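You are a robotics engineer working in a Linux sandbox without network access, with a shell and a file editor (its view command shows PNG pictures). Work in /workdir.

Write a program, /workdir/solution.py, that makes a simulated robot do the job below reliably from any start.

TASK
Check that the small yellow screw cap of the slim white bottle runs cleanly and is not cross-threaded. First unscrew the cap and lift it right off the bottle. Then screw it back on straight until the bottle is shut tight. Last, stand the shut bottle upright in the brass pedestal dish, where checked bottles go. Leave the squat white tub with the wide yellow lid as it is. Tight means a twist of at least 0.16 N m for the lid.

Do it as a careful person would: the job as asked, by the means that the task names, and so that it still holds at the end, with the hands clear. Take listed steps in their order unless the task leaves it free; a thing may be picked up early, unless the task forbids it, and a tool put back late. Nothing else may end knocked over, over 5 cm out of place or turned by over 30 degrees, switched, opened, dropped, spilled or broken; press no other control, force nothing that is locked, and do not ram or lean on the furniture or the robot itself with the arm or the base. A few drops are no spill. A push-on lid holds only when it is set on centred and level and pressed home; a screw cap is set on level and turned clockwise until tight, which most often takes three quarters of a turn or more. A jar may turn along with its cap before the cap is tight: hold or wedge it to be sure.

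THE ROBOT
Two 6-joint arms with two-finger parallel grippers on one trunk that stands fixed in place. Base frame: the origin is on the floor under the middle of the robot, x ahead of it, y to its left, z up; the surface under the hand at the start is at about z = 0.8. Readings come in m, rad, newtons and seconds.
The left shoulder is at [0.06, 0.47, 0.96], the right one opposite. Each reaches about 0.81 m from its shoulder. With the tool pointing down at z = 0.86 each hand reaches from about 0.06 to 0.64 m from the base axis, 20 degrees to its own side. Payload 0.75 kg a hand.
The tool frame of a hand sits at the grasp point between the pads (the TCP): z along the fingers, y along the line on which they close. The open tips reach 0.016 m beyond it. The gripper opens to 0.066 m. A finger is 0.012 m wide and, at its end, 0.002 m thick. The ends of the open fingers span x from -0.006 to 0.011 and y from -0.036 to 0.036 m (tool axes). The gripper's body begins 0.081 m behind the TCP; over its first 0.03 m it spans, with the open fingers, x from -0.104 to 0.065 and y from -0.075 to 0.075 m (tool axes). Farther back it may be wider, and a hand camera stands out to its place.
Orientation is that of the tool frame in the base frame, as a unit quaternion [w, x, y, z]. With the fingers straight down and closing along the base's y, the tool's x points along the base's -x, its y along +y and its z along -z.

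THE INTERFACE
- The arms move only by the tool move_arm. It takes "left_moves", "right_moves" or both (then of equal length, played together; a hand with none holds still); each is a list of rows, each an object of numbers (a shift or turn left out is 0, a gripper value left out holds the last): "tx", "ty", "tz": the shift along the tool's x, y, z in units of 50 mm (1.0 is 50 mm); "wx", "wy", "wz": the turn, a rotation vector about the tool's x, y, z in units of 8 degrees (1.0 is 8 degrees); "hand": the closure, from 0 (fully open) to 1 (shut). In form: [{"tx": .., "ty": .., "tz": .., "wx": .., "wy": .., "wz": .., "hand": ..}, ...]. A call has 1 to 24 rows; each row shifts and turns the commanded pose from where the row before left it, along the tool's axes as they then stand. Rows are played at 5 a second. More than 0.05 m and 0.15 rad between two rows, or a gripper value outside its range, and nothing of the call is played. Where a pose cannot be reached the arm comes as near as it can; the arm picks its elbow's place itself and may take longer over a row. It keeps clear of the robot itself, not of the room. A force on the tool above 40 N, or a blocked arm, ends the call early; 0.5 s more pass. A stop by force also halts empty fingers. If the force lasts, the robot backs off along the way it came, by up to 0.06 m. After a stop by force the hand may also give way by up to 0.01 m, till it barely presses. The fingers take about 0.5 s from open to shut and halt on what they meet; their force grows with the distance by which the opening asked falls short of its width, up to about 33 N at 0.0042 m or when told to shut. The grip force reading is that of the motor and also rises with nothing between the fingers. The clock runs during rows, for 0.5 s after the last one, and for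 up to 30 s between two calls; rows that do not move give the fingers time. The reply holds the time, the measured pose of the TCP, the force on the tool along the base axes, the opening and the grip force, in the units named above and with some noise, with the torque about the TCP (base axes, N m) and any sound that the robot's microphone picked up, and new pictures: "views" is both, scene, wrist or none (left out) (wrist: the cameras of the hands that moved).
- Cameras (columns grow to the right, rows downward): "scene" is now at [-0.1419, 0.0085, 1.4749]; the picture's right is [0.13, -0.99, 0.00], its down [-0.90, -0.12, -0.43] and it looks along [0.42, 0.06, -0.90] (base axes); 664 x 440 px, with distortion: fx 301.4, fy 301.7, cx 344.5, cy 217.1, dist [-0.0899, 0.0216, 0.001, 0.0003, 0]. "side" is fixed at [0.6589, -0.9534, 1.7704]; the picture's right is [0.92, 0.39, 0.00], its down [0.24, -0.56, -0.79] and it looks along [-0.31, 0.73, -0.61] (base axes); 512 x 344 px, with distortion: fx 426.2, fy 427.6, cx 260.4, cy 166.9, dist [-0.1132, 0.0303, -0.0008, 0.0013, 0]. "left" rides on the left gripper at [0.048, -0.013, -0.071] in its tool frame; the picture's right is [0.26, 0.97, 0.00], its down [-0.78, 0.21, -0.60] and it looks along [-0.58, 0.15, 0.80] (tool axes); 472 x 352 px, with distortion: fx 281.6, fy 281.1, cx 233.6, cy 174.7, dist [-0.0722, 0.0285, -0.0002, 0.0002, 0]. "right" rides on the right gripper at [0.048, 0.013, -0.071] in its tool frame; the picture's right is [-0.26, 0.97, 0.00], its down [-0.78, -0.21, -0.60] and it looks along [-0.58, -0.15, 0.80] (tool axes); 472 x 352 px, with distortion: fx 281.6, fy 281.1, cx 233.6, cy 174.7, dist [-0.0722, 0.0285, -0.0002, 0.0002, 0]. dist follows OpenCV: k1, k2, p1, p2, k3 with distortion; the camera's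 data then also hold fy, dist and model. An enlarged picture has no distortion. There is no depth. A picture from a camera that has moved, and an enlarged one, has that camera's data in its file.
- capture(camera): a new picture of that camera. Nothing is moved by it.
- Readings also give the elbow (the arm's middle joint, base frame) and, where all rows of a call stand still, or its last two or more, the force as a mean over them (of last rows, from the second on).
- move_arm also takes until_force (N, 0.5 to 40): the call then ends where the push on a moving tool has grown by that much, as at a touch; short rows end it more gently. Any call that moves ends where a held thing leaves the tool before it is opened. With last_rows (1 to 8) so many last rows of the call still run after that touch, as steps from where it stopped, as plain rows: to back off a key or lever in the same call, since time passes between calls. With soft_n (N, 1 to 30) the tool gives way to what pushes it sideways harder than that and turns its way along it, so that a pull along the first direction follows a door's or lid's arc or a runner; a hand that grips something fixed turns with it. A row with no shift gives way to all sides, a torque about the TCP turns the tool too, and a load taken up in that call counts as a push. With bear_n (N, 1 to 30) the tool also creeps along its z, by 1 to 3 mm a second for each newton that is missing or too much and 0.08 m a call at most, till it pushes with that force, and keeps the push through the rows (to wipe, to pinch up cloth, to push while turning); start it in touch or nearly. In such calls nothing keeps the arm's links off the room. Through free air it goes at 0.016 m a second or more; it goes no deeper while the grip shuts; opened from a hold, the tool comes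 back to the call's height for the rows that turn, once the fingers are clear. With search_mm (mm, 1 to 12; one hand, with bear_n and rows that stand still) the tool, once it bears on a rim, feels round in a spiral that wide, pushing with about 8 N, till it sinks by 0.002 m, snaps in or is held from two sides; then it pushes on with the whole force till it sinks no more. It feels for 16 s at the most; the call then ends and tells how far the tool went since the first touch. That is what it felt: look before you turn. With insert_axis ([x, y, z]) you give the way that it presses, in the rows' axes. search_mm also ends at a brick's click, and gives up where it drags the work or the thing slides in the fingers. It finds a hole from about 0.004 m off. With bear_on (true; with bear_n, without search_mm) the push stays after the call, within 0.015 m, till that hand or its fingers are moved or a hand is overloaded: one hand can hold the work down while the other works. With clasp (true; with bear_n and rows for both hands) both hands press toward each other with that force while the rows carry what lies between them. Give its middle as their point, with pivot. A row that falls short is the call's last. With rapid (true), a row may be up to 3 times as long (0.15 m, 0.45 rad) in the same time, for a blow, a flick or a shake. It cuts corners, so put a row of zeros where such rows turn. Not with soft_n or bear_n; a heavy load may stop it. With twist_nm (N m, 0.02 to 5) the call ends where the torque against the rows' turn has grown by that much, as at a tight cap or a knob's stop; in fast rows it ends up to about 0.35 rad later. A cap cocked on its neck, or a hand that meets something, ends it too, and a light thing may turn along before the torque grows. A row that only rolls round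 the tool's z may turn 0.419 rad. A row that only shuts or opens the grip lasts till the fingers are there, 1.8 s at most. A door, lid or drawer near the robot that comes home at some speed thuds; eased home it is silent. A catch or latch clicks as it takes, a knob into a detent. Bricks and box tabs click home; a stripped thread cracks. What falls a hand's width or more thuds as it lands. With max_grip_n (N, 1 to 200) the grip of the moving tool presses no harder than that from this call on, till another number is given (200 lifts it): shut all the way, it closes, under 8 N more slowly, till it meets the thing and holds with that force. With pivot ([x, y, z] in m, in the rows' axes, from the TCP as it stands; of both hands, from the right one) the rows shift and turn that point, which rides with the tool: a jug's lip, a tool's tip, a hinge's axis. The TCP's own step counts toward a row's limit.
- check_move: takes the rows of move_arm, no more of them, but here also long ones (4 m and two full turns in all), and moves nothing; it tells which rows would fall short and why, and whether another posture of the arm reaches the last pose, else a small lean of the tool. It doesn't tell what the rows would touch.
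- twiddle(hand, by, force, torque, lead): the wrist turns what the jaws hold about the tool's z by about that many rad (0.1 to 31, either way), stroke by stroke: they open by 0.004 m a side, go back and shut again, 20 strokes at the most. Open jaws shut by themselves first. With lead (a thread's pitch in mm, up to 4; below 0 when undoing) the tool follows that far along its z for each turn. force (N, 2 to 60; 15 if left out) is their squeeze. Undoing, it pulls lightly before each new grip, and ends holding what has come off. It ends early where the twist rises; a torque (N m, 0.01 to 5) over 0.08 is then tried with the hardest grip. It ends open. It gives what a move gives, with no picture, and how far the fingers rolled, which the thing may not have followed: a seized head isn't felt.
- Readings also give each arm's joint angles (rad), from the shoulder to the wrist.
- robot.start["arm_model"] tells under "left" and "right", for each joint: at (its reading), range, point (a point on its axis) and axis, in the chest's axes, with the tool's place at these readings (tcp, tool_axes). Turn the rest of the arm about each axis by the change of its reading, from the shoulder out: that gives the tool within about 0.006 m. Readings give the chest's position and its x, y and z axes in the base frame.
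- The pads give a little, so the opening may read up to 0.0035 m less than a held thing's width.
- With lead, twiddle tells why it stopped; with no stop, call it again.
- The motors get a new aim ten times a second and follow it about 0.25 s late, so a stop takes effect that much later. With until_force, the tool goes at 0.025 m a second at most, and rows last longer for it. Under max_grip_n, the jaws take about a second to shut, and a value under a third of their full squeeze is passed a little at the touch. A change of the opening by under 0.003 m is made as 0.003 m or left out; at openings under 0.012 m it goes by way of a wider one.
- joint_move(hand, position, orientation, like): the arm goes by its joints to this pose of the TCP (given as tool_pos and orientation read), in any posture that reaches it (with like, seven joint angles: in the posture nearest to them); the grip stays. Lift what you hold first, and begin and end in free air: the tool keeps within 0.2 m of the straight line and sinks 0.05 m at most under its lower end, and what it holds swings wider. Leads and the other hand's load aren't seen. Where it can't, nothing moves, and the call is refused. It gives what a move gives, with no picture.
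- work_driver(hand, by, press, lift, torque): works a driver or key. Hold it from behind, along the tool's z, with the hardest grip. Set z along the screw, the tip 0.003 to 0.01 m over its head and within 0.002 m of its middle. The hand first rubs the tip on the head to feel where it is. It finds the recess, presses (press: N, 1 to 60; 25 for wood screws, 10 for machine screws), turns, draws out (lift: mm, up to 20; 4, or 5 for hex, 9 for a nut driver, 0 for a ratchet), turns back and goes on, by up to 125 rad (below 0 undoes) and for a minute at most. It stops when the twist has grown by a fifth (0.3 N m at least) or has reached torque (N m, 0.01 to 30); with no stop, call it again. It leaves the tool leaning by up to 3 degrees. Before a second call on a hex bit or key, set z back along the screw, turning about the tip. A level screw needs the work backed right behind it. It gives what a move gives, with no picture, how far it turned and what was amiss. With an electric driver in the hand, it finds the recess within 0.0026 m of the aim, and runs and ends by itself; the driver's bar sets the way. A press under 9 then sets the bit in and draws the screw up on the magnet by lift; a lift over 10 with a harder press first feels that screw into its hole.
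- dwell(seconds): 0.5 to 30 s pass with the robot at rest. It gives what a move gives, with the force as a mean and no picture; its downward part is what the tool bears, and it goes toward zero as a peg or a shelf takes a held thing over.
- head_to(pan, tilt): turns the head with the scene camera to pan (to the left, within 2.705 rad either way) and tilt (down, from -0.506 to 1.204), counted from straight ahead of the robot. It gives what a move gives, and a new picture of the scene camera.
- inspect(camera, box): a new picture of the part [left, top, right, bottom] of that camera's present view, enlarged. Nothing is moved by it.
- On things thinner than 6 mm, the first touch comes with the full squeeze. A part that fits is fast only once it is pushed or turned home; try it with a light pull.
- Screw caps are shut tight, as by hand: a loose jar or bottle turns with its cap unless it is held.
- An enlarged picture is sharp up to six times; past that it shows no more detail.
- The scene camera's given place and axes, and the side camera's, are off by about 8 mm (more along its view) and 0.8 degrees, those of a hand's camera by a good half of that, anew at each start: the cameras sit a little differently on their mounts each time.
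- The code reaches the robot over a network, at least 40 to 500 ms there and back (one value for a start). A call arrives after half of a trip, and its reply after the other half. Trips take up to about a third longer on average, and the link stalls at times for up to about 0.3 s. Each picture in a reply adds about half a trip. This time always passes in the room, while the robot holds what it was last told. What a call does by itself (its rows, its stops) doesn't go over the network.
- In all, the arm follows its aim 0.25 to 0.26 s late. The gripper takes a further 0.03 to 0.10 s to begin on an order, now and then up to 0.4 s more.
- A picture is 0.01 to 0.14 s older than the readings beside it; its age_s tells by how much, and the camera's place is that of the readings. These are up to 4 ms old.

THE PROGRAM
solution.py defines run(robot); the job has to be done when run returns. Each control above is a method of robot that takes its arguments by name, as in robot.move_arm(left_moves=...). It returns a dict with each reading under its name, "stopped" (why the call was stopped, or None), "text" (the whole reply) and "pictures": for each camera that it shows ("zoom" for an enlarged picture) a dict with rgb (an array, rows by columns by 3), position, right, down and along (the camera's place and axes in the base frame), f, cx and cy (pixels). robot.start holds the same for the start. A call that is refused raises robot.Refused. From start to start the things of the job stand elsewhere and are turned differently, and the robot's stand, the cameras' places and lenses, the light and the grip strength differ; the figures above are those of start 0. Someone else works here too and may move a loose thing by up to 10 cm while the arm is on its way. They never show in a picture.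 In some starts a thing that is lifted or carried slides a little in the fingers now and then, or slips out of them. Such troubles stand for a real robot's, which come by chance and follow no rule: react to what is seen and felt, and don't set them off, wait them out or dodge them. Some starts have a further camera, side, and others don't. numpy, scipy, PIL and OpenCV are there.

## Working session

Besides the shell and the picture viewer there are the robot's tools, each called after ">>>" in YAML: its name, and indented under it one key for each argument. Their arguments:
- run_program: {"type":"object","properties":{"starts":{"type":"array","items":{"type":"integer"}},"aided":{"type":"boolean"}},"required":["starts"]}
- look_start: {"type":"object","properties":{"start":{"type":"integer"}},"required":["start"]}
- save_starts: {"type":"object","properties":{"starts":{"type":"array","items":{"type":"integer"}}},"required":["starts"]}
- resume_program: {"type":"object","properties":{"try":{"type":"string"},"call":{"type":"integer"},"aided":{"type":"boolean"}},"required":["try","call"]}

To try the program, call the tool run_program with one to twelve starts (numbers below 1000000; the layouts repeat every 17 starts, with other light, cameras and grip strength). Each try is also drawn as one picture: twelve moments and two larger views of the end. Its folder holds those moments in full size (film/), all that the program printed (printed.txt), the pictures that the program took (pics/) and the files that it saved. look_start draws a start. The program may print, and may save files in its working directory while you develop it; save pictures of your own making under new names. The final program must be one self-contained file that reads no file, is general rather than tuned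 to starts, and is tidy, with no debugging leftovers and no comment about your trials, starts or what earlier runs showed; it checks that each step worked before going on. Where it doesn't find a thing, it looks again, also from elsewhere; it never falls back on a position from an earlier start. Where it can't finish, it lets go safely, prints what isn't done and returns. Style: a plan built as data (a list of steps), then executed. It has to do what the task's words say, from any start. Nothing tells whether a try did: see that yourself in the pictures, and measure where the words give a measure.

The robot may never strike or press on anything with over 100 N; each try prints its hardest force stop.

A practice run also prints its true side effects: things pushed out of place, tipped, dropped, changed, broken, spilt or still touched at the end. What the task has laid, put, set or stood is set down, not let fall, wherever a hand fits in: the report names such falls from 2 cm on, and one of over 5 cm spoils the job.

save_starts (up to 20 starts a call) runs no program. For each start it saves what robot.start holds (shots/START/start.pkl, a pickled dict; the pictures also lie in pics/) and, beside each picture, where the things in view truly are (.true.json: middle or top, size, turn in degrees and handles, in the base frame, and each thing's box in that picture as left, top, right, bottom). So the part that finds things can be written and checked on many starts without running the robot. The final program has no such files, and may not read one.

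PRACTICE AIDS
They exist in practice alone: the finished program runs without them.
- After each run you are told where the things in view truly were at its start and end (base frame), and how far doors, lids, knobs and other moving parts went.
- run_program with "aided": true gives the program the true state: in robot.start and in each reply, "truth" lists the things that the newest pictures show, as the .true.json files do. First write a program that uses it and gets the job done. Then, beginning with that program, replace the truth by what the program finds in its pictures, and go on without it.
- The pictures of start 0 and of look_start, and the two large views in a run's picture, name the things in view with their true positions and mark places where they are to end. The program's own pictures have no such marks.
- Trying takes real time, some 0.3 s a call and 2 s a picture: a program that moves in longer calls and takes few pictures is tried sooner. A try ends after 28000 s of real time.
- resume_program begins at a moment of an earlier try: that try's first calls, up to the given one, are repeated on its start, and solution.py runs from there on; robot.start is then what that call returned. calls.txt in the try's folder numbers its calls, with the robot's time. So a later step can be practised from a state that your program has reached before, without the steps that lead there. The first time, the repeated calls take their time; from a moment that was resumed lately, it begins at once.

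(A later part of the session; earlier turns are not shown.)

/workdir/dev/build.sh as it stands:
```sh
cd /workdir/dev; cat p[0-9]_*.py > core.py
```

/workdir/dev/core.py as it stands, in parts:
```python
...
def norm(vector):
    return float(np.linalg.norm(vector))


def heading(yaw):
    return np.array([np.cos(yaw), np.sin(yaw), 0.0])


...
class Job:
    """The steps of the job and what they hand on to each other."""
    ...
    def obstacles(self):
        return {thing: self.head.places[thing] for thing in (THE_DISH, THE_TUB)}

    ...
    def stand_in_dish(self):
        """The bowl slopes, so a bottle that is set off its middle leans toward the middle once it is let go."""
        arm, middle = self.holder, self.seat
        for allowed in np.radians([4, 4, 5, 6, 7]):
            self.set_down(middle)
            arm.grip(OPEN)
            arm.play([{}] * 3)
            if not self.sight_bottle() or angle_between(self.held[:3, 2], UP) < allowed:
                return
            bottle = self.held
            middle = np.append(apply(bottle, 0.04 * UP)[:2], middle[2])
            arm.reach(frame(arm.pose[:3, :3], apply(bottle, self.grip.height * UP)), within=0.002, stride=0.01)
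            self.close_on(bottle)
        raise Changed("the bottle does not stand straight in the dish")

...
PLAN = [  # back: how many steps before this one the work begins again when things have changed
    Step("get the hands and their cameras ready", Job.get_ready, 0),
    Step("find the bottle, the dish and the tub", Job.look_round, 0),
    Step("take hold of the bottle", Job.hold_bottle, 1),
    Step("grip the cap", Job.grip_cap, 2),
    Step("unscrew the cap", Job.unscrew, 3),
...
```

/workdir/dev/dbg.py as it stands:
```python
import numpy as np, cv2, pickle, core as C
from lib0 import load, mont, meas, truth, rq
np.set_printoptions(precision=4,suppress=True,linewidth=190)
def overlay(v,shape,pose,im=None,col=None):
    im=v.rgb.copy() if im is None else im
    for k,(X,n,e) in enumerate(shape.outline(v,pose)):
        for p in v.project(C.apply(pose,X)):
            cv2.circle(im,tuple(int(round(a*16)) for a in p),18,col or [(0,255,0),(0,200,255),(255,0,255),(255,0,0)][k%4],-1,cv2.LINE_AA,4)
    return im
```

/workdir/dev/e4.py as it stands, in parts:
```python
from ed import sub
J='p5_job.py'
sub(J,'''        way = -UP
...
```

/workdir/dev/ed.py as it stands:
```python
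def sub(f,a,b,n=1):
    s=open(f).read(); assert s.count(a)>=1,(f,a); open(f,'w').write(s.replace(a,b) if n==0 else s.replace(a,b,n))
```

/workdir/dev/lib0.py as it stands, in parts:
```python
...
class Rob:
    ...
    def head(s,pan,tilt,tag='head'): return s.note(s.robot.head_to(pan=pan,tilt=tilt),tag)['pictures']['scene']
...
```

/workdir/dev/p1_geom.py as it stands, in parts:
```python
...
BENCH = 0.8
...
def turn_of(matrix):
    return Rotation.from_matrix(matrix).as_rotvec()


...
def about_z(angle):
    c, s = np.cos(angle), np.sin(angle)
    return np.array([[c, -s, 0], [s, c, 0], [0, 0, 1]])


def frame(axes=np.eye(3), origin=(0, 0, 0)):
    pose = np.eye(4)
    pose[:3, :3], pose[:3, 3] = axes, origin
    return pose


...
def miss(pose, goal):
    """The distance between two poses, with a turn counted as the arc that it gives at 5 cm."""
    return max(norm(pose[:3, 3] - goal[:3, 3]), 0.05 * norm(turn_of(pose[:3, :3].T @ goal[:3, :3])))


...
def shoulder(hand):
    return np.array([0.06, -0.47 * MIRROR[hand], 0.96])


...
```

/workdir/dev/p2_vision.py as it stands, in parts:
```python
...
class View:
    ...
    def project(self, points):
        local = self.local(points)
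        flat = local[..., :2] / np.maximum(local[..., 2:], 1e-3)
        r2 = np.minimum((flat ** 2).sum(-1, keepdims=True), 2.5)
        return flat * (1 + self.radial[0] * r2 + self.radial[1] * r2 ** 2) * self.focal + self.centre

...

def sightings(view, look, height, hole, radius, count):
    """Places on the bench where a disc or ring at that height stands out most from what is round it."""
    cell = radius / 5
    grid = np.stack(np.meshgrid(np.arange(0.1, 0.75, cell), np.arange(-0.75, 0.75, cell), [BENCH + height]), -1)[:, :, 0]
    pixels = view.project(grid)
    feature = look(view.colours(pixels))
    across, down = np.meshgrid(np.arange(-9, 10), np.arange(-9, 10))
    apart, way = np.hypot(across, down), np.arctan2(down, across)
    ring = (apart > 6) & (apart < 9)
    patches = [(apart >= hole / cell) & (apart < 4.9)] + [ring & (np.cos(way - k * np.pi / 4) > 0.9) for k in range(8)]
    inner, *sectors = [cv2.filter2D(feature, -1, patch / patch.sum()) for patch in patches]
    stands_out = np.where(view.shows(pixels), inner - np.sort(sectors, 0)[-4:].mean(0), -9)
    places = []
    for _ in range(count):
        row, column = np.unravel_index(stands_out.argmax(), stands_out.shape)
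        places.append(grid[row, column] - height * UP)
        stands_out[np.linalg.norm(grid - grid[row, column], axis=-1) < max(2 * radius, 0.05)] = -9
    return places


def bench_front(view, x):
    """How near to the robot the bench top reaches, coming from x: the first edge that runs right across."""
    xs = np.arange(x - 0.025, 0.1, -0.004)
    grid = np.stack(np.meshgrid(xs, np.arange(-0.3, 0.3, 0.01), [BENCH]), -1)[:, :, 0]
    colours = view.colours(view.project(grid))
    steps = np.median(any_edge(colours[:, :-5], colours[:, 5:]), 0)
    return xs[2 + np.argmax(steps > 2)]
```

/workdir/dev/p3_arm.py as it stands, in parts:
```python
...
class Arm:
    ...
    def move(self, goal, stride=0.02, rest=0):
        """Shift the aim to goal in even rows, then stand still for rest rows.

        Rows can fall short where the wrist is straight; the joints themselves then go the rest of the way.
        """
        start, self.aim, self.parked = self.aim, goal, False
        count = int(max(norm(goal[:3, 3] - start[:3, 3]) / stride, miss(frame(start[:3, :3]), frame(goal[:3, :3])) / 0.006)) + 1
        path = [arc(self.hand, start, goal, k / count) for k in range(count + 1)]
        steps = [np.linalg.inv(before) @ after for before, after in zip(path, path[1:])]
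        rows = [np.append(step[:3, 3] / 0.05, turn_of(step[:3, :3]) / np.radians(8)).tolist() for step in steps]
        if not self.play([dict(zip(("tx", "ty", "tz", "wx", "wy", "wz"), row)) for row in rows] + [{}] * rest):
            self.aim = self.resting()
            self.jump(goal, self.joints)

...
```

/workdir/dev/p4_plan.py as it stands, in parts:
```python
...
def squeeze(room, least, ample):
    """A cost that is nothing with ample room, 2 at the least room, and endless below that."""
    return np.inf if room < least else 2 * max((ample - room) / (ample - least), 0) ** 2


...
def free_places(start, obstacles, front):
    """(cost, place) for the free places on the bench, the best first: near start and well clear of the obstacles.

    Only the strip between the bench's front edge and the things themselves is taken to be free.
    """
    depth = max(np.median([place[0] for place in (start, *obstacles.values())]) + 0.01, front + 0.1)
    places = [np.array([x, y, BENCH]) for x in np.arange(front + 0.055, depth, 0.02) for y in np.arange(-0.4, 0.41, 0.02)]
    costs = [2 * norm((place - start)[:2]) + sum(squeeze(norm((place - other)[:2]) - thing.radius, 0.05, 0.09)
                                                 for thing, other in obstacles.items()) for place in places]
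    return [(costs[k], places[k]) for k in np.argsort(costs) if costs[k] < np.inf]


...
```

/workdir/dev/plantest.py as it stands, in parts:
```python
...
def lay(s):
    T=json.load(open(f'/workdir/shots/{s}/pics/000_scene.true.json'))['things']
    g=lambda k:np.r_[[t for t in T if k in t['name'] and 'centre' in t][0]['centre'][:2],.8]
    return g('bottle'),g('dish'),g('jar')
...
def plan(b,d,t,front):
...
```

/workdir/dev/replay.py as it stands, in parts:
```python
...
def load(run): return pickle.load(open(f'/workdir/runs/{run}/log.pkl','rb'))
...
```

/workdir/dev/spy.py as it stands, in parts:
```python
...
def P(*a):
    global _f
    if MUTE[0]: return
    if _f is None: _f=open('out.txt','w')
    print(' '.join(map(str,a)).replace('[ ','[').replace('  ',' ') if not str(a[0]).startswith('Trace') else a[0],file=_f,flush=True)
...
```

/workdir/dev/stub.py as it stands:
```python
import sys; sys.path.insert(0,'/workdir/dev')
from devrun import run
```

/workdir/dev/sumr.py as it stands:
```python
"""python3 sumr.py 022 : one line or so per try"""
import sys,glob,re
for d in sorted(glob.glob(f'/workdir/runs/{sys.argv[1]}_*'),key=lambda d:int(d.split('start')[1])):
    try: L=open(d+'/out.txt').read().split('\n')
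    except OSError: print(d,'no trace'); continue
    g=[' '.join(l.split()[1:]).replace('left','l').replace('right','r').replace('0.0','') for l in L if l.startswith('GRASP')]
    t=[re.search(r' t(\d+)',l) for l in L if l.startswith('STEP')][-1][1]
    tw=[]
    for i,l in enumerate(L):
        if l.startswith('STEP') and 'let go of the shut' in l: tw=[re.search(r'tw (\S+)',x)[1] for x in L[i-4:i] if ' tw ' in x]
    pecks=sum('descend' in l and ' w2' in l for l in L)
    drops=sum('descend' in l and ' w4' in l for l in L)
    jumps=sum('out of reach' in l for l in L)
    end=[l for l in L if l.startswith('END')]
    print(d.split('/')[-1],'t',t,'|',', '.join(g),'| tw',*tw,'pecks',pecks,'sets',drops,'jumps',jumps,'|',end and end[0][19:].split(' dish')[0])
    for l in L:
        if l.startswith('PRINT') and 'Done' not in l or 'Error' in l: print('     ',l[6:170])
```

```bash
cd /workdir/dev; cat > /tmp/e.py <<'E'
from ed import sub
sub('p5_job.py','np.radians([4, 4, 5, 6, 7])','np.radians([3, 4, 4, 5, 7])')
E
PYTHONPATH=. python3 /tmp/e.py; sh build.sh; cat > mover.py <<'E'
"""dev only: the remembered places are made stale, as if the things had been moved since they were seen"""
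import core as C, devrun, numpy as np, os
from spy import P
def run(robot):
    rng=np.random.default_rng(int(os.getcwd().split('start')[-1]))
    def stale(j,thing):
        for _ in range(200):
            d=rng.uniform(.03,.1)*C.heading(rng.uniform(0,6.28)); p=j.head.places[thing]+d
            if p[0]>j.front+.06 and p[0]<j.front+.22 and all(C.norm(p-q)>.115 for t,q in j.head.places.items() if t is not thing): break
        j.head.places[thing]=p; P('PRINT stale',thing.name,np.round(d*1e3))
    todo={'take hold of the bottle':C.THE_BOTTLE,'pick the bottle up':C.THE_BOTTLE}
    def step(s):
        def act(j):
            if s.name in todo: stale(j,todo.pop(s.name))
            s.action(j)
        return s._replace(action=act)
    C.PLAN[:]=[step(s) for s in C.PLAN]
    carry=C.Job.carry_to; once=[1]
    def carry_to(j,place,height,**k):
        if once and C.norm(place-j.seat)<1e-6:
            once.pop(); stale(j,C.THE_DISH); place=j.seat
        carry(j,place,height,**k)
    C.Job.carry_to=carry_to
    devrun.run(robot)
E
cat > ../solution.py <<'E'
import sys; sys.path.insert(0,'/workdir/dev')
from mover import run
E
```

```text
(no output)
```

>>> run_program:
  starts: [69,72,73,77,80,83]
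  aided: true

```text
start 69: the program ran to its end; ended at 361 s after 306 calls; force stops 0; side effects: none; picture: runs/032_start69/film.png
truly, at the start (base frame, m): micellar water bottle middle [0.438, 0.106, 0.866], turned -63.0 degrees; pedestal dish top [0.397, 0.279, 0.856], turned -94.0 degrees; lid middle [0.438, 0.106, 0.927], turned -63.0 degrees; lid middle [0.43, -0.193, 0.848], turned -90.0 degrees; pedestal dish middle [0.397, 0.279, 0.838], turned -94.0 degrees; body butter jar middle [0.43, -0.193, 0.825], turned -90.0 degrees; polish lid middle [0.63, -0.09, 0.815], turned -90.0 degrees; polish tin middle [0.63, -0.09, 0.808], turned -90.0 degrees; polish dauber middle [0.62, -0.18, 0.837], turned -90.0 degrees; third bench drawer middle [0.508, -0.113, 0.673], slid to -0.0 (shut 0.0, open 0.34)
truly, at the end (base frame, m): micellar water bottle middle [0.396, 0.279, 0.927], turned -57.0 degrees; pedestal dish top [0.397, 0.279, 0.856], turned -94.0 degrees; lid middle [0.395, 0.279, 0.988], turned 168.0 degrees; pedestal dish middle [0.397, 0.279, 0.838], turned -94.0 degrees; lid middle [0.43, -0.193, 0.848], turned -90.0 degrees; body butter jar middle [0.43, -0.193, 0.825], turned -90.0 degrees
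truly, parts that move: third bench drawer slides from 0 (shut) to 340 (open) mm: -0 at the start, -0 to -0 on the way, -0 at the end; second bench drawer slides from 0 (shut) to 340 (open) mm: 0 at the start, 0 to 0 on the way, 0 at the end
Could not take hold of the bottle: the bottle is not where it stood. Trying again.
Could not pick the bottle up: the bottle is not where it stood. Trying again.
Done: the cap was off, is back on tight, and the bottle stands in the dish.

start 72: the program ran to its end; ended at 451 s after 346 calls; force stops 0; side effects: none; picture: runs/032_start72/film.png
truly, at the start (base frame, m): micellar water bottle middle [0.323, -0.201, 0.866], turned 66.0 degrees; pedestal dish top [0.385, 0.038, 0.856], turned -106.0 degrees; pedestal dish middle [0.385, 0.038, 0.838], turned -106.0 degrees; lid middle [0.323, -0.201, 0.927], turned 66.0 degrees; lid middle [0.38, -0.317, 0.848], turned -90.0 degrees; body butter jar middle [0.38, -0.317, 0.825], turned -90.0 degrees; polish lid middle [0.58, -0.09, 0.815], turned -90.0 degrees; polish tin middle [0.58, -0.09, 0.808], turned -90.0 degrees; polish dauber middle [0.57, -0.18, 0.837], turned -90.0 degrees; third bench drawer middle [0.458, -0.113, 0.673], slid to -0.0 (shut 0.0, open 0.34)
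truly, at the end (base frame, m): micellar water bottle middle [0.385, 0.038, 0.927], turned 68.0 degrees; pedestal dish top [0.385, 0.038, 0.856], turned -106.0 degrees; lid middle [0.38, -0.317, 0.848], turned -90.0 degrees; body butter jar middle [0.38, -0.317, 0.825], turned -90.0 degrees
truly, parts that move: third bench drawer slides from 0 (shut) to 340 (open) mm: -0 at the start, -0 to -0 on the way, -0 at the end; second bench drawer slides from 0 (shut) to 340 (open) mm: 0 at the start, 0 to 0 on the way, 0 at the end
Could not take hold of the bottle: something on the bench has been moved. Trying again.
Could not pick the bottle up: something on the bench has been moved. Trying again.
Could not bring it over the dish: the right hand cannot reach its place. Trying again.
Done: the cap was off, is back on tight, and the bottle stands in the dish.

start 73: the program ran to its end; ended at 430 s after 354 calls; force stops 0; side effects: none; picture: runs/032_start73/film.png
truly, at the start (base frame, m): micellar water bottle middle [0.339, -0.235, 0.866], turned -47.0 degrees; pedestal dish top [0.428, -0.074, 0.856], turned 100.0 degrees; lid middle [0.38, -0.427, 0.848], turned -90.0 degrees; lid middle [0.339, -0.235, 0.927], turned -47.0 degrees; body butter jar middle [0.38, -0.427, 0.825], turned -90.0 degrees; right yoke tassel cord middle [0.674, 0.511, 0.805]; second bench drawer middle [0.458, 0.442, 0.673], slid to 0.0 (shut 0.0, open 0.34); right neck tassel cord middle [0.746, 0.535, 0.805]
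truly, at the end (base frame, m): micellar water bottle middle [0.428, -0.073, 0.927], turned -24.0 degrees; pedestal dish top [0.428, -0.073, 0.856], turned 99.0 degrees; lid middle [0.38, -0.427, 0.848], turned -90.0 degrees; body butter jar middle [0.38, -0.427, 0.825], turned -90.0 degrees
truly, parts that move: second bench drawer slides from 0 (shut) to 340 (open) mm: 0 at the start, 0 to 0 on the way, 0 at the end; third bench drawer slides from 0 (shut) to 340 (open) mm: -0 at the start, -0 to -0 on the way, -0 at the end; fourth bench drawer slides from 0 (shut) to 340 (open) mm: 0 at the start, 0 to 0 on the way, 0 at the end
Could not take hold of the bottle: something on the bench has been moved. Trying again.
Could not pick the bottle up: something on the bench has been moved. Trying again.
Done: the cap was off, is back on tight, and the bottle stands in the dish.

start 77: the program ran to its end; ended at 282 s after 247 calls; force stops 0; side effects: none; picture: runs/032_start77/film.png
truly, at the start (base frame, m): micellar water bottle middle [0.319, -0.052, 0.866], turned -36.0 degrees; pedestal dish top [0.298, 0.338, 0.856], turned 3.0 degrees; lid middle [0.319, -0.052, 0.927], turned -36.0 degrees; lid middle [0.33, -0.182, 0.848], turned -90.0 degrees; body butter jar middle [0.33, -0.182, 0.825], turned -90.0 degrees; pedestal dish middle [0.298, 0.338, 0.838], turned 3.0 degrees; polish lid middle [0.53, -0.09, 0.815], turned -90.0 degrees; polish dauber middle [0.52, -0.18, 0.837], turned -90.0 degrees; polish tin middle [0.53, -0.09, 0.808], turned -90.0 degrees; shoe brush middle [0.625, -0.15, 0.82], turned -85.0 degrees
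truly, at the end (base frame, m): micellar water bottle middle [0.298, 0.338, 0.927], turned -2.0 degrees; pedestal dish top [0.298, 0.338, 0.856], turned 3.0 degrees; lid middle [0.297, 0.339, 0.988], turned -137.0 degrees; pedestal dish middle [0.298, 0.338, 0.838], turned 3.0 degrees; lid middle [0.33, -0.182, 0.848], turned -90.0 degrees; body butter jar middle [0.33, -0.182, 0.825], turned -90.0 degrees; right yoke tassel cord middle [0.624, 0.461, 0.805]
Could not take hold of the bottle: something on the bench has been moved. Trying again.
Could not pick the bottle up: something on the bench has been moved. Trying again.
Done: the cap was off, is back on tight, and the bottle stands in the dish.

start 80: the program ran to its end; ended at 343 s after 299 calls; force stops 0; side effects: none; picture: runs/032_start80/film.png
truly, at the start (base frame, m): micellar water bottle middle [0.342, -0.202, 0.866], turned -42.0 degrees; pedestal dish top [0.431, 0.033, 0.856], turned 46.0 degrees; lid middle [0.342, -0.202, 0.927], turned -42.0 degrees; pedestal dish middle [0.431, 0.033, 0.838], turned 46.0 degrees; lid middle [0.43, -0.399, 0.848], turned -90.0 degrees; polish dauber middle [0.62, -0.08, 0.837], turned -90.0 degrees; body butter jar middle [0.43, -0.399, 0.825], turned -90.0 degrees; polish lid middle [0.63, 0.01, 0.815], turned -90.0 degrees; polish tin middle [0.63, 0.01, 0.808], turned -90.0 degrees; third bench drawer middle [0.508, -0.013, 0.673], slid to -0.0 (shut 0.0, open 0.34)
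truly, at the end (base frame, m): micellar water bottle middle [0.431, 0.032, 0.927], turned -22.0 degrees; pedestal dish top [0.431, 0.034, 0.856], turned 46.0 degrees; lid middle [0.43, -0.399, 0.848], turned -90.0 degrees; body butter jar middle [0.43, -0.399, 0.825], turned -90.0 degrees
truly, parts that move: third bench drawer slides from 0 (shut) to 340 (open) mm: -0 at the start, -0 to -0 on the way, -0 at the end; fourth bench drawer slides from 0 (shut) to 340 (open) mm: 0 at the start, 0 to 0 on the way, 0 at the end
Could not take hold of the bottle: something on the bench has been moved. Trying again.
Could not pick the bottle up: the bottle is not where it stood. Trying again.
Done: the cap was off, is back on tight, and the bottle stands in the dish.

start 83: the program ran to its end; ended at 587 s after 427 calls; force stops 0; side effects: none; picture: runs/032_start83/film.png
truly, at the start (base frame, m): micellar water bottle middle [0.393, -0.182, 0.866], turned 129.0 degrees; pedestal dish top [0.404, 0.118, 0.856], turned 155.0 degrees; lid middle [0.393, -0.182, 0.927], turned 129.0 degrees; pedestal dish middle [0.404, 0.118, 0.838], turned 155.0 degrees; lid middle [0.415, -0.36, 0.848], turned -90.0 degrees; body butter jar middle [0.415, -0.36, 0.825], turned -90.0 degrees; polish dauber middle [0.57, -0.18, 0.837], turned -90.0 degrees; polish lid middle [0.58, -0.09, 0.815], turned -90.0 degrees; polish tin middle [0.58, -0.09, 0.808], turned -90.0 degrees
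truly, at the end (base frame, m): micellar water bottle middle [0.406, 0.12, 0.927], turned 156.0 degrees; pedestal dish top [0.407, 0.12, 0.856], turned 155.0 degrees; lid middle [0.415, -0.36, 0.848], turned -90.0 degrees; body butter jar middle [0.415, -0.36, 0.825], turned -90.0 degrees; lid middle [0.406, 0.12, 0.988], turned 7.0 degrees
truly, parts that move: third bench drawer slides from 0 (shut) to 340 (open) mm: -0 at the start, -0 to -0 on the way, -0 at the end; second bench drawer slides from 0 (shut) to 340 (open) mm: 0 at the start, 0 to 0 on the way, 0 at the end
Could not take hold of the bottle: something on the bench has been moved. Trying again.
Could not pick the bottle up: something on the bench has been moved. Trying again.
Could not bring it over the dish: the right hand cannot reach its place. Trying again.
Done: the cap was off, is back on tight, and the bottle stands in the dish.
```

```bash
cd /workdir/dev; python3 sumr.py 032 | grep -v Could | cut -c1-170; grep -E 'descend|GRASP|place|PRINT|held .*w66|foot-seat \[.*true' /workdir/runs/032_start83/out.txt | tail -32 | cut -c1-150; cat plantest.py
```

```text
032_start69 t 360 | l 60 0 64, r 7 0 74, l 30 40 64, l 60 40 64 | tw 0.31 0.33 0.36 0.37 pecks 2 sets 2 jumps 0 | [0.1 0. 0.5] tilt 2
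      stale bottle [-9. -90.  0.]
      stale bottle [26. -58.  0.]
      stale dish [-13. -28.  0.]
032_start72 t 448 | r 60 0 64, l 7 0 74, r 30 -40 64, r 60 -40 64, r 60 -40 64 | tw 0.42 0.31 0.41 0.55 pecks 2 sets 1 jumps 0 | [-1.1 0.  0.5] tilt 1
      stale bottle [89. 4. 0.]
      stale bottle [35. 30. 0.]
      stale dish [-30. 74.  0.]
032_start73 t 429 | r 60 0 64, r 45 -40 64, r 7 0 74, r 45 0 64, l 30 -40 64 | tw 0.32 0.29 0.34 0.36 pecks 1 sets 3 jumps 0 | [0. -2.2 0.5] tilt 1
      stale bottle [49. -5. 0.]
      stale bottle [44. 9. 0.]
      stale dish [43. 79. 0.]
032_start77 t 281 | l 7 0 74, l 7 -42 74, l 60 0 64, l 60 -40 64 | tw 0.37 0.29 0.41 0.37 pecks 1 sets 1 jumps 0 | [1.1 -1.1 0.5] tilt 1
      stale bottle [-24. 41.  0.]
      stale bottle [-40. 33.  0.]
      stale dish [72. 46. 0.]
032_start80 t 342 | r 60 0 64, l 7 0 74, r 30 -40 64, r 30 40 64 | tw 0.29 0.28 0.34 0.33 pecks 1 sets 2 jumps 0 | [1.1 1.3 0.6] tilt 3
      stale bottle [81. 9. 0.]
      stale bottle [12. 70. 0.]
      stale dish [12. -74.  0.]
032_start83 t 584 | l 7 0 74, l 7 0 74, l 45 0 64, r 30 -40 64, r 30 -40 64 | tw 0.30 0.31 0.38 0.37 pecks 1 sets 6 jumps 0 | [-1.  0.  0.5] tilt 0
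      stale bottle [50. 14. 0.]
      stale bottle [-26. 69.  0.]
      stale dish [1. 54. 0.]
PRINT stale bottle [50. 14. 0.]
 place None
GRASP left 7 0 0.074
PRINT Could not take hold of the bottle: something on the bench has been moved. Trying again.
 place None
GRASP left 7 0 0.074
120  descend False [0. -0.7 -4.1] r t176 p (389 -183.7 944.6) dp (-1.8 -0 -1.6) q6 -2.60 tw -0.03 w25.7 B (390 -183 867) y129 t0 C (390 -184 937) y-11
PRINT stale bottle [-26. 69.  0.]
 place None
GRASP left 45 0 0.064
PRINT Could not pick the bottle up: something on the bench has been moved. Trying again.
 place None
GRASP right 30 -40 0.064
PRINT stale dish [1. 54. 0.]
PRINT Could not bring it over the dish: the right hand cannot reach its place. Trying again.
232  descend True [1.4 1. -0.5] r t319 p (387.9 -186 891.2) dp (0.3 -1.4 2.6) q6 2.40 tw 0.15 w45.9 B (394 -182 867) y137 t0 C (394 -183 928) y-13 t0
 place None
GRASP right 30 -40 0.064
 foot-seat [10.3 -0.2 46.2] true foot-seat [5.6 1. 49.1] tilt 8 dish [404. 118. 838.]
 foot-seat [-0.1 -0.1 24.9] true foot-seat [-3.9 3.1 27.5] tilt 1 dish [404. 118. 838.]
304  descend True [2.4 0.8 -1. ] r t405 p (394.4 116.3 956.6) dp (1.4 -0 0.3) q6 1.43 tw -0.14 w46.2 B (400 120 929) y153 t0 C (400 120 990) y3 t0
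 held True w66 [401.4 117.1 858.2] tilt [5.9 -2.3] grip at -97.0 true foot-seat [-3.6 2.3 0.9] tilt 6 dish [404. 118. 838.]
332  descend True [0.9 1.5 -2.7] r t446 p (408.1 117.3 923.8) dp (-0.5 0.8 5.3) q6 1.59 tw 0.09 w45.9 B (406 119 928) y152 t1 C (405 119 989) y3 t1
 held True w66 [409.4 117. 855.9] tilt [-4.8 -0.6] grip at -68.3 true foot-seat [2.3 2.2 0.7] tilt 3 dish [406. 119. 838.]
361  descend True [0.9 3.1 -1.4] r t490 p (405.7 119 916) dp (1.1 0.8 6.7) q6 1.49 tw 0.04 w45.9 B (405 121 927) y154 t5 C (400 122 988) y5 t5
 held True w66 [409.7 117.4 856.7] tilt [-5.3 0.3] grip at -59.4 true foot-seat [4.6 0. 0.8] tilt 5 dish [406. 120. 838.]
387  descend True [1.3 1.1 0.2] r t528 p (407.7 119.1 923.9) dp (1.2 -0.1 0.4) q6 1.38 tw -0.00 w45.5 B (406 121 928) y154 t2 C (405 119 989) y5 t2
 held True w66 [407.3 120.4 857.4] tilt [-2.8 -4.3] grip at -66.8 true foot-seat [3.4 2.5 0.9] tilt 6 dish [406. 120. 838.]
415  descend True [1.  1.4 -3.5] r t570 p (404.8 118.5 917.5) dp (2.2 -0.5 -2.8) q6 1.17 tw -0.00 w45.9 B (407 121 927) y156 t2 C (408 123 988) y7 t2
 held True w66 [406.6 117.2 857.7] tilt [-0.4 0.8] grip at -60.4 true foot-seat [-1.  0.  0.5] tilt 0 dish [407. 120. 838.]
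PRINT Done: the cap was off, is back on tight, and the bottle stands in the dish.
import sys,json,time; sys.path.insert(0,'/workdir/dev')
from dbg import *
def lay(s):
    T=json.load(open(f'/workdir/shots/{s}/pics/000_scene.true.json'))['things']
    g=lambda k:np.r_[[t for t in T if k in t['name'] and 'centre' in t][0]['centre'][:2],.8]
    return g('bottle'),g('dish'),g('jar')
G=lambda g:'p%d v%d h%d'%(round(np.degrees(g.pitch)),round(np.degrees(g.veer)),g.height*1e3)
def plan(b,d,t,front):
    ob={C.THE_DISH:d,C.THE_TUB:t}; seat=d+C.DISH_SEAT*C.UP; out=''; ok=True
    car=lambda f,tg:C.best_carrier(C.pick_costs(f,ob,C.Counter()),tg,ob)
    def room(b,cost_at):
        picks=C.pick_costs(b,ob,C.Counter())
        p=C.cheapest(C.free_places(b,ob,front),lambda p:C.best_carrier(picks,p,ob)[0],cost_at,limit=cost_at(b)-C.MOVING_COST)
        if p is None: return b,''
        c=car(b,p); return p,' MOVE[%.1f %s %s]->(%.2f %.2f)'%(c[0],c[1][0],G(c[2]),*p[:2])
    b,o=room(b,lambda p:C.best_roles(p,ob,C.Counter())[0]+min(car(p,seat)[0],C.MOVING_COST+2)); out+=o
    r=C.best_roles(b,ob,C.Counter()); out+=' hold %.1f %s %s'%(r[0],r[1][0],G(r[2]))
    b,o=room(b,lambda p:car(p,seat)[0]); out+=o
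    c=car(b,seat); out+=' carry %.1f %s %s'%(c[0],c[1][0],G(c[2]))
    return r[0]<np.inf and c[0]<np.inf,out
if __name__=='__main__':
  for s in range(17):
    b,d,t=lay(s); t0=time.time(); front={.33:.2,.38:.25,.43:.3,.415:.3}[round(t[0],3)]
    print(s,*plan(b,d,t,front),'%.1fs'%(time.time()-t0))
```

```bash
cd /workdir/dev; cat > plantest2.py <<'E'
from plantest import *
from multiprocessing import Pool
def work(k):
    rng=np.random.default_rng(k); s=k%17; P=list(lay(s)); front={.33:.2,.38:.25,.43:.3,.415:.3}[round(P[2][0],3)]
    if s==15: front=.25
    i=(0,0,1)[k//17%3]
    for _ in range(500):
        p=P[i]+rng.uniform(.03,.1)*C.heading(rng.uniform(0,6.28))
        if front+.05<p[0]<front+.25 and all(C.norm(p-P[j])>(.12 if 1 in(i,j) else .09) for j in range(3) if j!=i): break
    P[i]=p
    t=time.time(); ok,out=plan(*P,front)
    return s,i,P,front,ok,out,time.time()-t
if __name__=='__main__':
    with Pool(2) as Q: R=Q.map(work,range(153))
    print(sum(r[4] for r in R),len(R),'max t %.1f'%max(r[6] for r in R))
    for s,i,P,front,ok,out,t in R:
        if not ok: print(s,'bd'[i],*[np.round(p[:2],2) for p in P],front,out)
E
time OMP_NUM_THREADS=1 OPENBLAS_NUM_THREADS=1 python3 plantest2.py
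```

```text
153 153 max t 4.4
real	1m14.291s
user	2m20.613s
sys	0m0.108s
```

```bash
cd /workdir/runs; ls 031_start57 | head; grep -l "left the tool\|slipped" 0{18,22,27,29,31,32}*/out.txt | tr '\n' ' '; echo; for f in $(grep -l "left the tool" 0{27,29}*/out.txt); do echo $f; grep -B2 -A1 "left the tool" $f | grep -v " fit " | cut -c1-200 | head -4; done
```

```text
calls.txt
film
film.png
log.pkl
out.txt
pics
printed.txt
solution.py
start.pkl
018_start14/out.txt 018_start3/out.txt 018_start8/out.txt 022_start16/out.txt 022_start3/out.txt 022_start8/out.txt 027_start37/out.txt 029_start32/out.txt 
027_start37/out.txt
 held True w46 [442.7 -144.2 798. ] tilt [-0.1 0.5] grip at -67.6 true foot-seat [ 87. -354.  -59.5] tilt 0 dish [357. 209. 838.]
   >> 175 move_arm ['stopped in row 11 (left hand): the held thing left the tool; the commanded pose is now the measured one']
PRINT Could not pick the bottle up: the left arm was stopped in row 11 (left hand): the held thing left the tool. Trying again.
177  reach [-0.5 -0.6 11.3] l t236 p (441.4 -139.7 993.9) dp (0.9 0.7 8.5) q6 -0.03 tw -0.04 w26.3 B (443 -143 917) y-133 t2 C (442 -140 977) y77 t2
029_start32/out.txt
 held True w46 [390.5 -184.4 800.8] tilt [1.5 -0.3] grip at -63.4 true foot-seat [-11. -299.  -60.5] tilt 0 dish [404. 118. 838.]
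   >> 171 move_arm ['stopped in row 8 (right hand): the held thing left the tool; the commanded pose is now the measured one']
PRINT Could not pick the bottle up: the right arm was stopped in row 8 (right hand): the held thing left the tool. Trying again.
```

```bash
cd /workdir/dev; cat p1_geom.py; awk 'length>120{print FILENAME":"FNR": "length}' p?_*.py; python3 -m pyflakes core.py 2>&1 | head; python3 - <<'E'
import re,ast
s=open('core.py').read(); t=ast.parse(s)
names=set()
for n in ast.walk(t):
    if isinstance(n,(ast.FunctionDef,ast.ClassDef)): names.add(n.name)
    if isinstance(n,ast.Name) and isinstance(n.ctx,ast.Store): names.add(n.id)
    if isinstance(n,ast.Attribute) and isinstance(n.ctx,ast.Store): names.add(n.attr)
    if isinstance(n,ast.alias): names.add(n.asname or n.name)
    if isinstance(n,ast.arg): names.add(n.arg)
print([n for n in names if len(re.findall(r'\b%s\b'%n,s))<2])
E
```

```text
"""Unscrew the slim bottle's cap, lift it off, screw it back on tight and stand the bottle in the dish.

One hand holds the bottle on the bench from the side while the other works the cap from above.
The joint readings are too coarse for this, so every approach is steered by fitting the outlines
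of the bottle, its cap and the dish to enlarged pictures.  Units: metres, radians, newtons.
"""
from collections import Counter, namedtuple
from contextlib import suppress

import cv2
import numpy as np
from scipy.spatial.transform import Rotation

HANDS = ("left", "right")
UP = np.array([0.0, 0.0, 1.0])
LEVEL = np.array([1.0, 1.0, 0.0])
BENCH = 0.8
OPEN = 0.066
DOWN = np.pi / 2


class Failed(Exception):
    """A step could not be done."""


class Changed(Failed):
    """Things are not where they were thought to be; the step may be begun again."""


# ---------------------------------------------------------------- geometry

def turn(vector):
    return Rotation.from_rotvec(vector).as_matrix()


def turn_of(matrix):
    return Rotation.from_matrix(matrix).as_rotvec()


def about_y(angle):
    c, s = np.cos(angle), np.sin(angle)
    return np.array([[c, 0, s], [0, 1, 0], [-s, 0, c]])


def about_z(angle):
    c, s = np.cos(angle), np.sin(angle)
    return np.array([[c, -s, 0], [s, c, 0], [0, 0, 1]])


def frame(axes=np.eye(3), origin=(0, 0, 0)):
    pose = np.eye(4)
    pose[:3, :3], pose[:3, 3] = axes, origin
    return pose


def apply(pose, points):
    return np.asarray(points) @ pose[:3, :3].T + pose[:3, 3]


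def shifted(pose, shift):
    return frame(pose[:3, :3], pose[:3, 3] + shift)


def nudged(pose, change, centre):
    """The pose shifted by change[:3] and turned by change[3:] about the point centre."""
    spin = turn(change[3:])
    return frame(spin @ pose[:3, :3], centre + spin @ (pose[:3, 3] - centre) + change[:3])


def swing(a, b):
    """The smallest turn that takes direction a to direction b."""
    axis = np.cross(a, b)
    return turn(axis / max(norm(axis), 1e-9) * angle_between(a, b))


def angle_between(a, b):
    return np.arctan2(norm(np.cross(a, b)), np.dot(a, b))


def norm(vector):
    return float(np.linalg.norm(vector))


def heading(yaw):
    return np.array([np.cos(yaw), np.sin(yaw), 0.0])


def pointing(yaw, pitch):
    """Tool axes with the fingers heading along yaw, pitch below level, and closing level."""
    return about_z(yaw) @ about_y(np.pi / 2 + pitch)


def foot_of(pose, height):
    """Where the foot of a thing would be if it stood upright and kept its point at that height."""
    return apply(pose, height * UP) - height * UP


def lying(axis, height, point):
    """The pose of a thing on its side, with its x axis downward, that has its point at that height there."""
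    yaw = np.arctan2(axis[1], axis[0])
    return frame(about_z(yaw) @ about_y(np.pi / 2), point - height * heading(yaw))


def miss(pose, goal):
    """The distance between two poses, with a turn counted as the arc that it gives at 5 cm."""
    return max(norm(pose[:3, 3] - goal[:3, 3]), 0.05 * norm(turn_of(pose[:3, :3].T @ goal[:3, :3])))


# ---------------------------------------------------------------- arm kinematics

UPPER_ARM, UPPER_BEND, FOREARM, HAND_LENGTH = 0.3059, 0.1974, 0.3, 0.1997
WRIST_RANGE = np.array([3.05, 2.19, 3.05])
MIRROR = {"left": -1, "right": 1}


def shoulder(hand):
    return np.array([0.06, -0.47 * MIRROR[hand], 0.96])


def bearing(hand, place):
    return np.arctan2(place[1] - shoulder(hand)[1], place[0] - shoulder(hand)[0])


def wrist_of(hand, pose):
    """Where the wrist lies from the shoulder at a tool pose."""
    return pose[:3, 3] - HAND_LENGTH * pose[:3, 2] - shoulder(hand)


def links(hand, q):
    """Elbow, wrist and tool pose at the joint angles q."""
    side = MIRROR[hand]
    waist = about_z(side * q[0])
    elbow = shoulder(hand) + (waist @ about_y(q[1] + UPPER_BEND))[:, 2] * UPPER_ARM
    forearm = waist @ about_y(q[1] + q[2])
    wrist = elbow + forearm[:, 2] * FOREARM
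    axes = forearm @ about_z(side * q[3]) @ about_y(q[4]) @ about_z(side * q[5])
    return elbow, wrist, frame(axes, wrist + axes[:, 2] * HAND_LENGTH)


def solve(hand, pose, like=np.zeros(6)):
    """Joint angles for a tool pose, with the wrist nearest to like."""
    side = MIRROR[hand]
    wrist = wrist_of(hand, pose)
    span = np.clip(norm(wrist), 0.02, UPPER_ARM + FOREARM - 1e-6)
    waist = np.arctan2(wrist[1], wrist[0])
    lean = (np.arctan2(norm(wrist[:2]), wrist[2]) - UPPER_BEND
            - np.arccos((UPPER_ARM ** 2 + span ** 2 - FOREARM ** 2) / (2 * UPPER_ARM * span)))
    bend = np.pi + UPPER_BEND - np.arccos((UPPER_ARM ** 2 + FOREARM ** 2 - span ** 2) / (2 * UPPER_ARM * FOREARM))
    w = (about_z(waist) @ about_y(lean + bend)).T @ pose[:3, :3]
    options = [np.array([side * waist, lean, bend, side * np.arctan2(s * w[1, 2], s * w[0, 2]),
                         s * np.arccos(np.clip(w[2, 2], -1, 1)), side * np.arctan2(s * w[2, 1], -s * w[2, 0])])
               for s in (1, -1)]
    return min(options, key=lambda q: np.abs(q - like)[3:5].sum())


def stance(hand, foot, back, height, pitch, veer, skew=np.eye(3)):
    """The tool pose that faces an upright thing, back from it and height above its foot.

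    The fingers point pitch below level and veer to the left of the line from the shoulder.
    skew turns the tool as it is read into the tool as it truly is.  Unless they point down, it is
    the fingers as read that keep this heading, so that the forearm need not roll to mend the skew.
    """
    yaw = bearing(hand, foot) + veer
    if pitch < 1.3:
        fingers = about_z(-yaw) @ skew.T @ pointing(yaw, pitch)[:, 2]
        yaw -= np.arctan2(fingers[1], fingers[0])
    return frame(skew.T @ pointing(yaw, pitch), foot - back * heading(yaw) + height * UP)


def astride(hand, thing, back, height, pitch):
    """The tool pose over a thing on its side, leaning toward the shoulder, that is a stance once the thing stands."""
    tool = thing @ frame(pointing(0.55 * thing[:3, 1] @ (thing[:3, 3] - shoulder(hand)), pitch), height * UP)
    return shifted(tool, -back * tool[:3, 2])


def arc(hand, start, goal, share):
    """The pose part of the way from start to goal, on a path that swings round the shoulder."""
    angles = [bearing(hand, pose[:3, 3]) for pose in (start, goal)]
    first, last = (np.linalg.inv(frame(about_z(angle), shoulder(hand))) @ pose for angle, pose in zip(angles, (start, goal)))
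    between = frame(first[:3, :3] @ turn(share * turn_of(first[:3, :3].T @ last[:3, :3])),
                    first[:3, 3] + share * (last[:3, 3] - first[:3, 3]))
    return frame(about_z(angles[0] + share * (angles[1] - angles[0])), shoulder(hand)) @ between
p1_geom.py:179: 125
p2_vision.py:366: 121
p3_arm.py:110: 128
p4_plan.py:107: 122
python3.13: No module named pyflakes
[]
```

```bash
cd /workdir/dev; python3 - <<'E'
import pickle,glob,numpy as np
A=np.array([np.r_[s['chest position'],np.ravel(s['chest axes'])] for s in (pickle.load(open(f,'rb')) for f in glob.glob('/workdir/shots/*/start.pkl'))])
print(len(A),np.ptp(A,0).round(4))
E
cat > plantest3.py <<'E'
from plantest import *
from multiprocessing import Pool
def work(k):
    rng=np.random.default_rng(k); front=rng.choice([.2,.25,.3])
    while 1:
        b=np.array([front+rng.uniform(.04,.22),rng.uniform(-.42,.35),.8])
        d=np.array([front+rng.uniform(.06,.18),b[1]+rng.uniform(-.25,.48),.8])
        t=np.array([front+.13,b[1]-rng.uniform(.07,.35),.8])
        if C.norm(b-d)>.115 and C.norm(t-d)>.13 and C.norm(b-t)>.09 and abs(d[1])<.5: break
    ok,out=plan(b,d,t,front)
    return (b,d,t),front,ok,out
if __name__=='__main__':
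    with Pool(2) as Q: R=Q.map(work,range(300))
    print(sum(r[2] for r in R),len(R),'moves',np.bincount([r[3].count('MOVE') for r in R]))
    for P,front,ok,out in R:
        if not ok: print(*[np.round(p[:2],2) for p in P],front,out)
E
time OMP_NUM_THREADS=1 OPENBLAS_NUM_THREADS=1 python3 plantest3.py
```

```text
57 [0.0004 0.0004 0.0005 0.     0.0002 0.     0.0002 0.     0.     0.
 0.     0.    ]
296 300 moves [100 200]
[ 0.38 -0.35] [ 0.3  -0.02] [ 0.33 -0.63] 0.2  hold inf l p7 v-78 h74 carry 0.0 r p60 v0 h64
[ 0.33 -0.29] [ 0.27 -0.02] [ 0.33 -0.5 ] 0.2  hold inf l p7 v-78 h74 carry 0.2 r p60 v0 h64
[ 0.38 -0.4 ] [0.26 0.  ] [ 0.33 -0.69] 0.2  hold inf l p7 v-78 h74 carry 0.1 r p60 v0 h64
[ 0.28 -0.16] [0.28 0.01] [ 0.33 -0.37] 0.2  hold inf l p7 v-78 h74 carry 0.0 r p60 v0 h64
real	4m12.977s
user	8m8.833s
sys	0m0.108s
```

```bash
cd /workdir/dev; python3 plantest.py | sed 's/ [0-9.]*s$//' > /tmp/p0.txt; cat > /tmp/e.py <<'E'
from ed import sub
sub('p4_plan.py','''    Only the strip between the bench's front edge and the things themselves is taken to be free.
    """
    depth = max(np.median([place[0] for place in (start, *obstacles.values())]) + 0.01, front + 0.1)
    places = [np.array([x, y, BENCH]) for x in np.arange(front + 0.055, depth, 0.02) for y in np.arange(-0.4, 0.41, 0.02)]
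    costs = [2 * norm((place - start)[:2]) + sum(squeeze(norm((place - other)[:2]) - thing.radius, 0.05, 0.09)
                                                 for thing, other in obstacles.items()) for place in places]
''','''    The strip between the bench's front edge and the things themselves is taken to be free;
    a place a little farther back is a last resort.
    """
    depth = max(np.median([place[0] for place in (start, *obstacles.values())]) + 0.01, front + 0.1)
    places = [np.array([x, y, BENCH]) for x in np.arange(front + 0.055, max(depth, front + 0.18), 0.02)
              for y in np.arange(-0.4, 0.41, 0.02)]
    costs = [2 * norm((place - start)[:2]) + 4 * (place[0] > depth)
             + sum(squeeze(norm((place - other)[:2]) - thing.radius, 0.05, 0.09) for thing, other in obstacles.items())
             for place in places]
''')
sub('p1_geom.py','''    first, last = (np.linalg.inv(frame(about_z(angle), shoulder(hand))) @ pose for angle, pose in zip(angles, (start, goal)))
''','''    first, last = (np.linalg.inv(frame(about_z(angle), shoulder(hand))) @ pose
                   for angle, pose in zip(angles, (start, goal)))
''')
sub('p2_vision.py','''    grid = np.stack(np.meshgrid(np.arange(0.1, 0.75, cell), np.arange(-0.75, 0.75, cell), [BENCH + height]), -1)[:, :, 0]
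''','''    grid = level_grid(np.arange(0.1, 0.75, cell), np.arange(-0.75, 0.75, cell), BENCH + height)
''')
sub('p2_vision.py','''    grid = np.stack(np.meshgrid(xs, np.arange(-0.3, 0.3, 0.01), [BENCH]), -1)[:, :, 0]
    colours = view.colours(view.project(grid))
''','''    colours = view.colours(view.project(level_grid(xs, np.arange(-0.3, 0.3, 0.01), BENCH)))
''')
sub('p2_vision.py','''def sightings(''','''def level_grid(xs, ys, z):
    return np.stack(np.meshgrid(xs, ys, [z]), -1)[:, :, 0]


def sightings(''')
sub('p3_arm.py','''        count = int(max(norm(goal[:3, 3] - start[:3, 3]) / stride, miss(frame(start[:3, :3]), frame(goal[:3, :3])) / 0.006)) + 1
''','''        angle = norm(turn_of(start[:3, :3].T @ goal[:3, :3]))
        count = int(max(norm(goal[:3, 3] - start[:3, 3]) / stride, angle / 0.12)) + 1
''')
E
PYTHONPATH=. python3 /tmp/e.py; sh build.sh; python3 plantest.py | sed 's/ [0-9.]*s$//' > /tmp/p1.txt; diff /tmp/p0.txt /tmp/p1.txt; cat /tmp/p1.txt; python3 - <<'E'
from plantest import *
for b,d,t in (((.38,-.35),(.3,-.02),(.33,-.63)),((.33,-.29),(.27,-.02),(.33,-.5)),((.38,-.4),(.26,0),(.33,-.69)),((.28,-.16),(.28,.01),(.33,-.37))):
    print(plan(*[np.r_[p,.8] for p in(b,d,t)],.2))
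E
```

```text
0 True  hold 0.0 r p7 v0 h74 carry 0.6 l p60 v40 h64
1 True  hold 1.5 r p7 v0 h74 carry 0.3 l p60 v0 h64
2 True  MOVE[0.0 r p60 v0 h64]->(0.38 -0.16) hold 0.5 l p7 v30 h74 carry 0.0 r p60 v0 h64
3 True  hold 0.1 l p7 v0 h74 carry 1.5 l p30 v0 h64
4 True  hold 1.1 l p7 v0 h74 carry 0.0 r p60 v0 h64
5 True  MOVE[0.0 r p60 v0 h64]->(0.30 -0.24) hold 0.0 l p7 v0 h74 carry 0.1 r p60 v0 h64
6 True  MOVE[1.9 r p45 v0 h129]->(0.34 0.12) hold 1.8 r p7 v54 h74 carry 0.0 l p60 v0 h64
7 True  hold 0.0 r p7 v0 h74 carry 0.0 l p60 v0 h64
8 True  MOVE[0.0 l p45 v0 h64]->(0.35 -0.08) hold 0.0 l p7 v0 h74 carry 0.0 l p60 v0 h64
9 True  hold 0.0 l p7 v0 h74 carry 0.0 l p60 v0 h64
10 True  hold 1.3 l p7 v-54 h74 carry 0.1 r p60 v0 h64
11 True  hold 0.0 r p7 v0 h74 carry 0.8 l p60 v40 h64
12 True  hold 0.0 l p7 v0 h74 carry 0.1 r p60 v0 h64
13 True  hold 0.0 l p7 v0 h74 carry 0.0 l p60 v0 h64
14 True  MOVE[0.6 r p60 v-40 h64]->(0.30 -0.18) hold 0.0 l p7 v0 h74 carry 0.5 r p30 v40 h64
15 True  hold 0.0 l p7 v0 h74 carry 1.1 r p30 v-40 h64
16 True  hold 0.0 l p7 v0 h74 carry 1.2 r p30 v0 h64
(False, ' hold inf l p7 v-78 h74 carry 0.1 r p60 v0 h64')
(np.True_, ' MOVE[4.6 r p45 v0 h64]->(0.38 0.16) hold 3.6 r p7 v42 h74 carry 0.0 l p60 v0 h64')
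(np.True_, ' MOVE[0.1 r p60 v0 h64]->(0.38 -0.16) hold 2.9 l p7 v-42 h74 carry 0.0 r p60 v0 h64')
(np.True_, ' MOVE[0.0 r p60 v0 h64]->(0.34 -0.22) hold 4.4 l p7 v30 h74 carry 0.0 r p60 v0 h64')
```

```bash
cd /workdir/dev; cp stub.py ../solution.py
```

```text
(no output)
```

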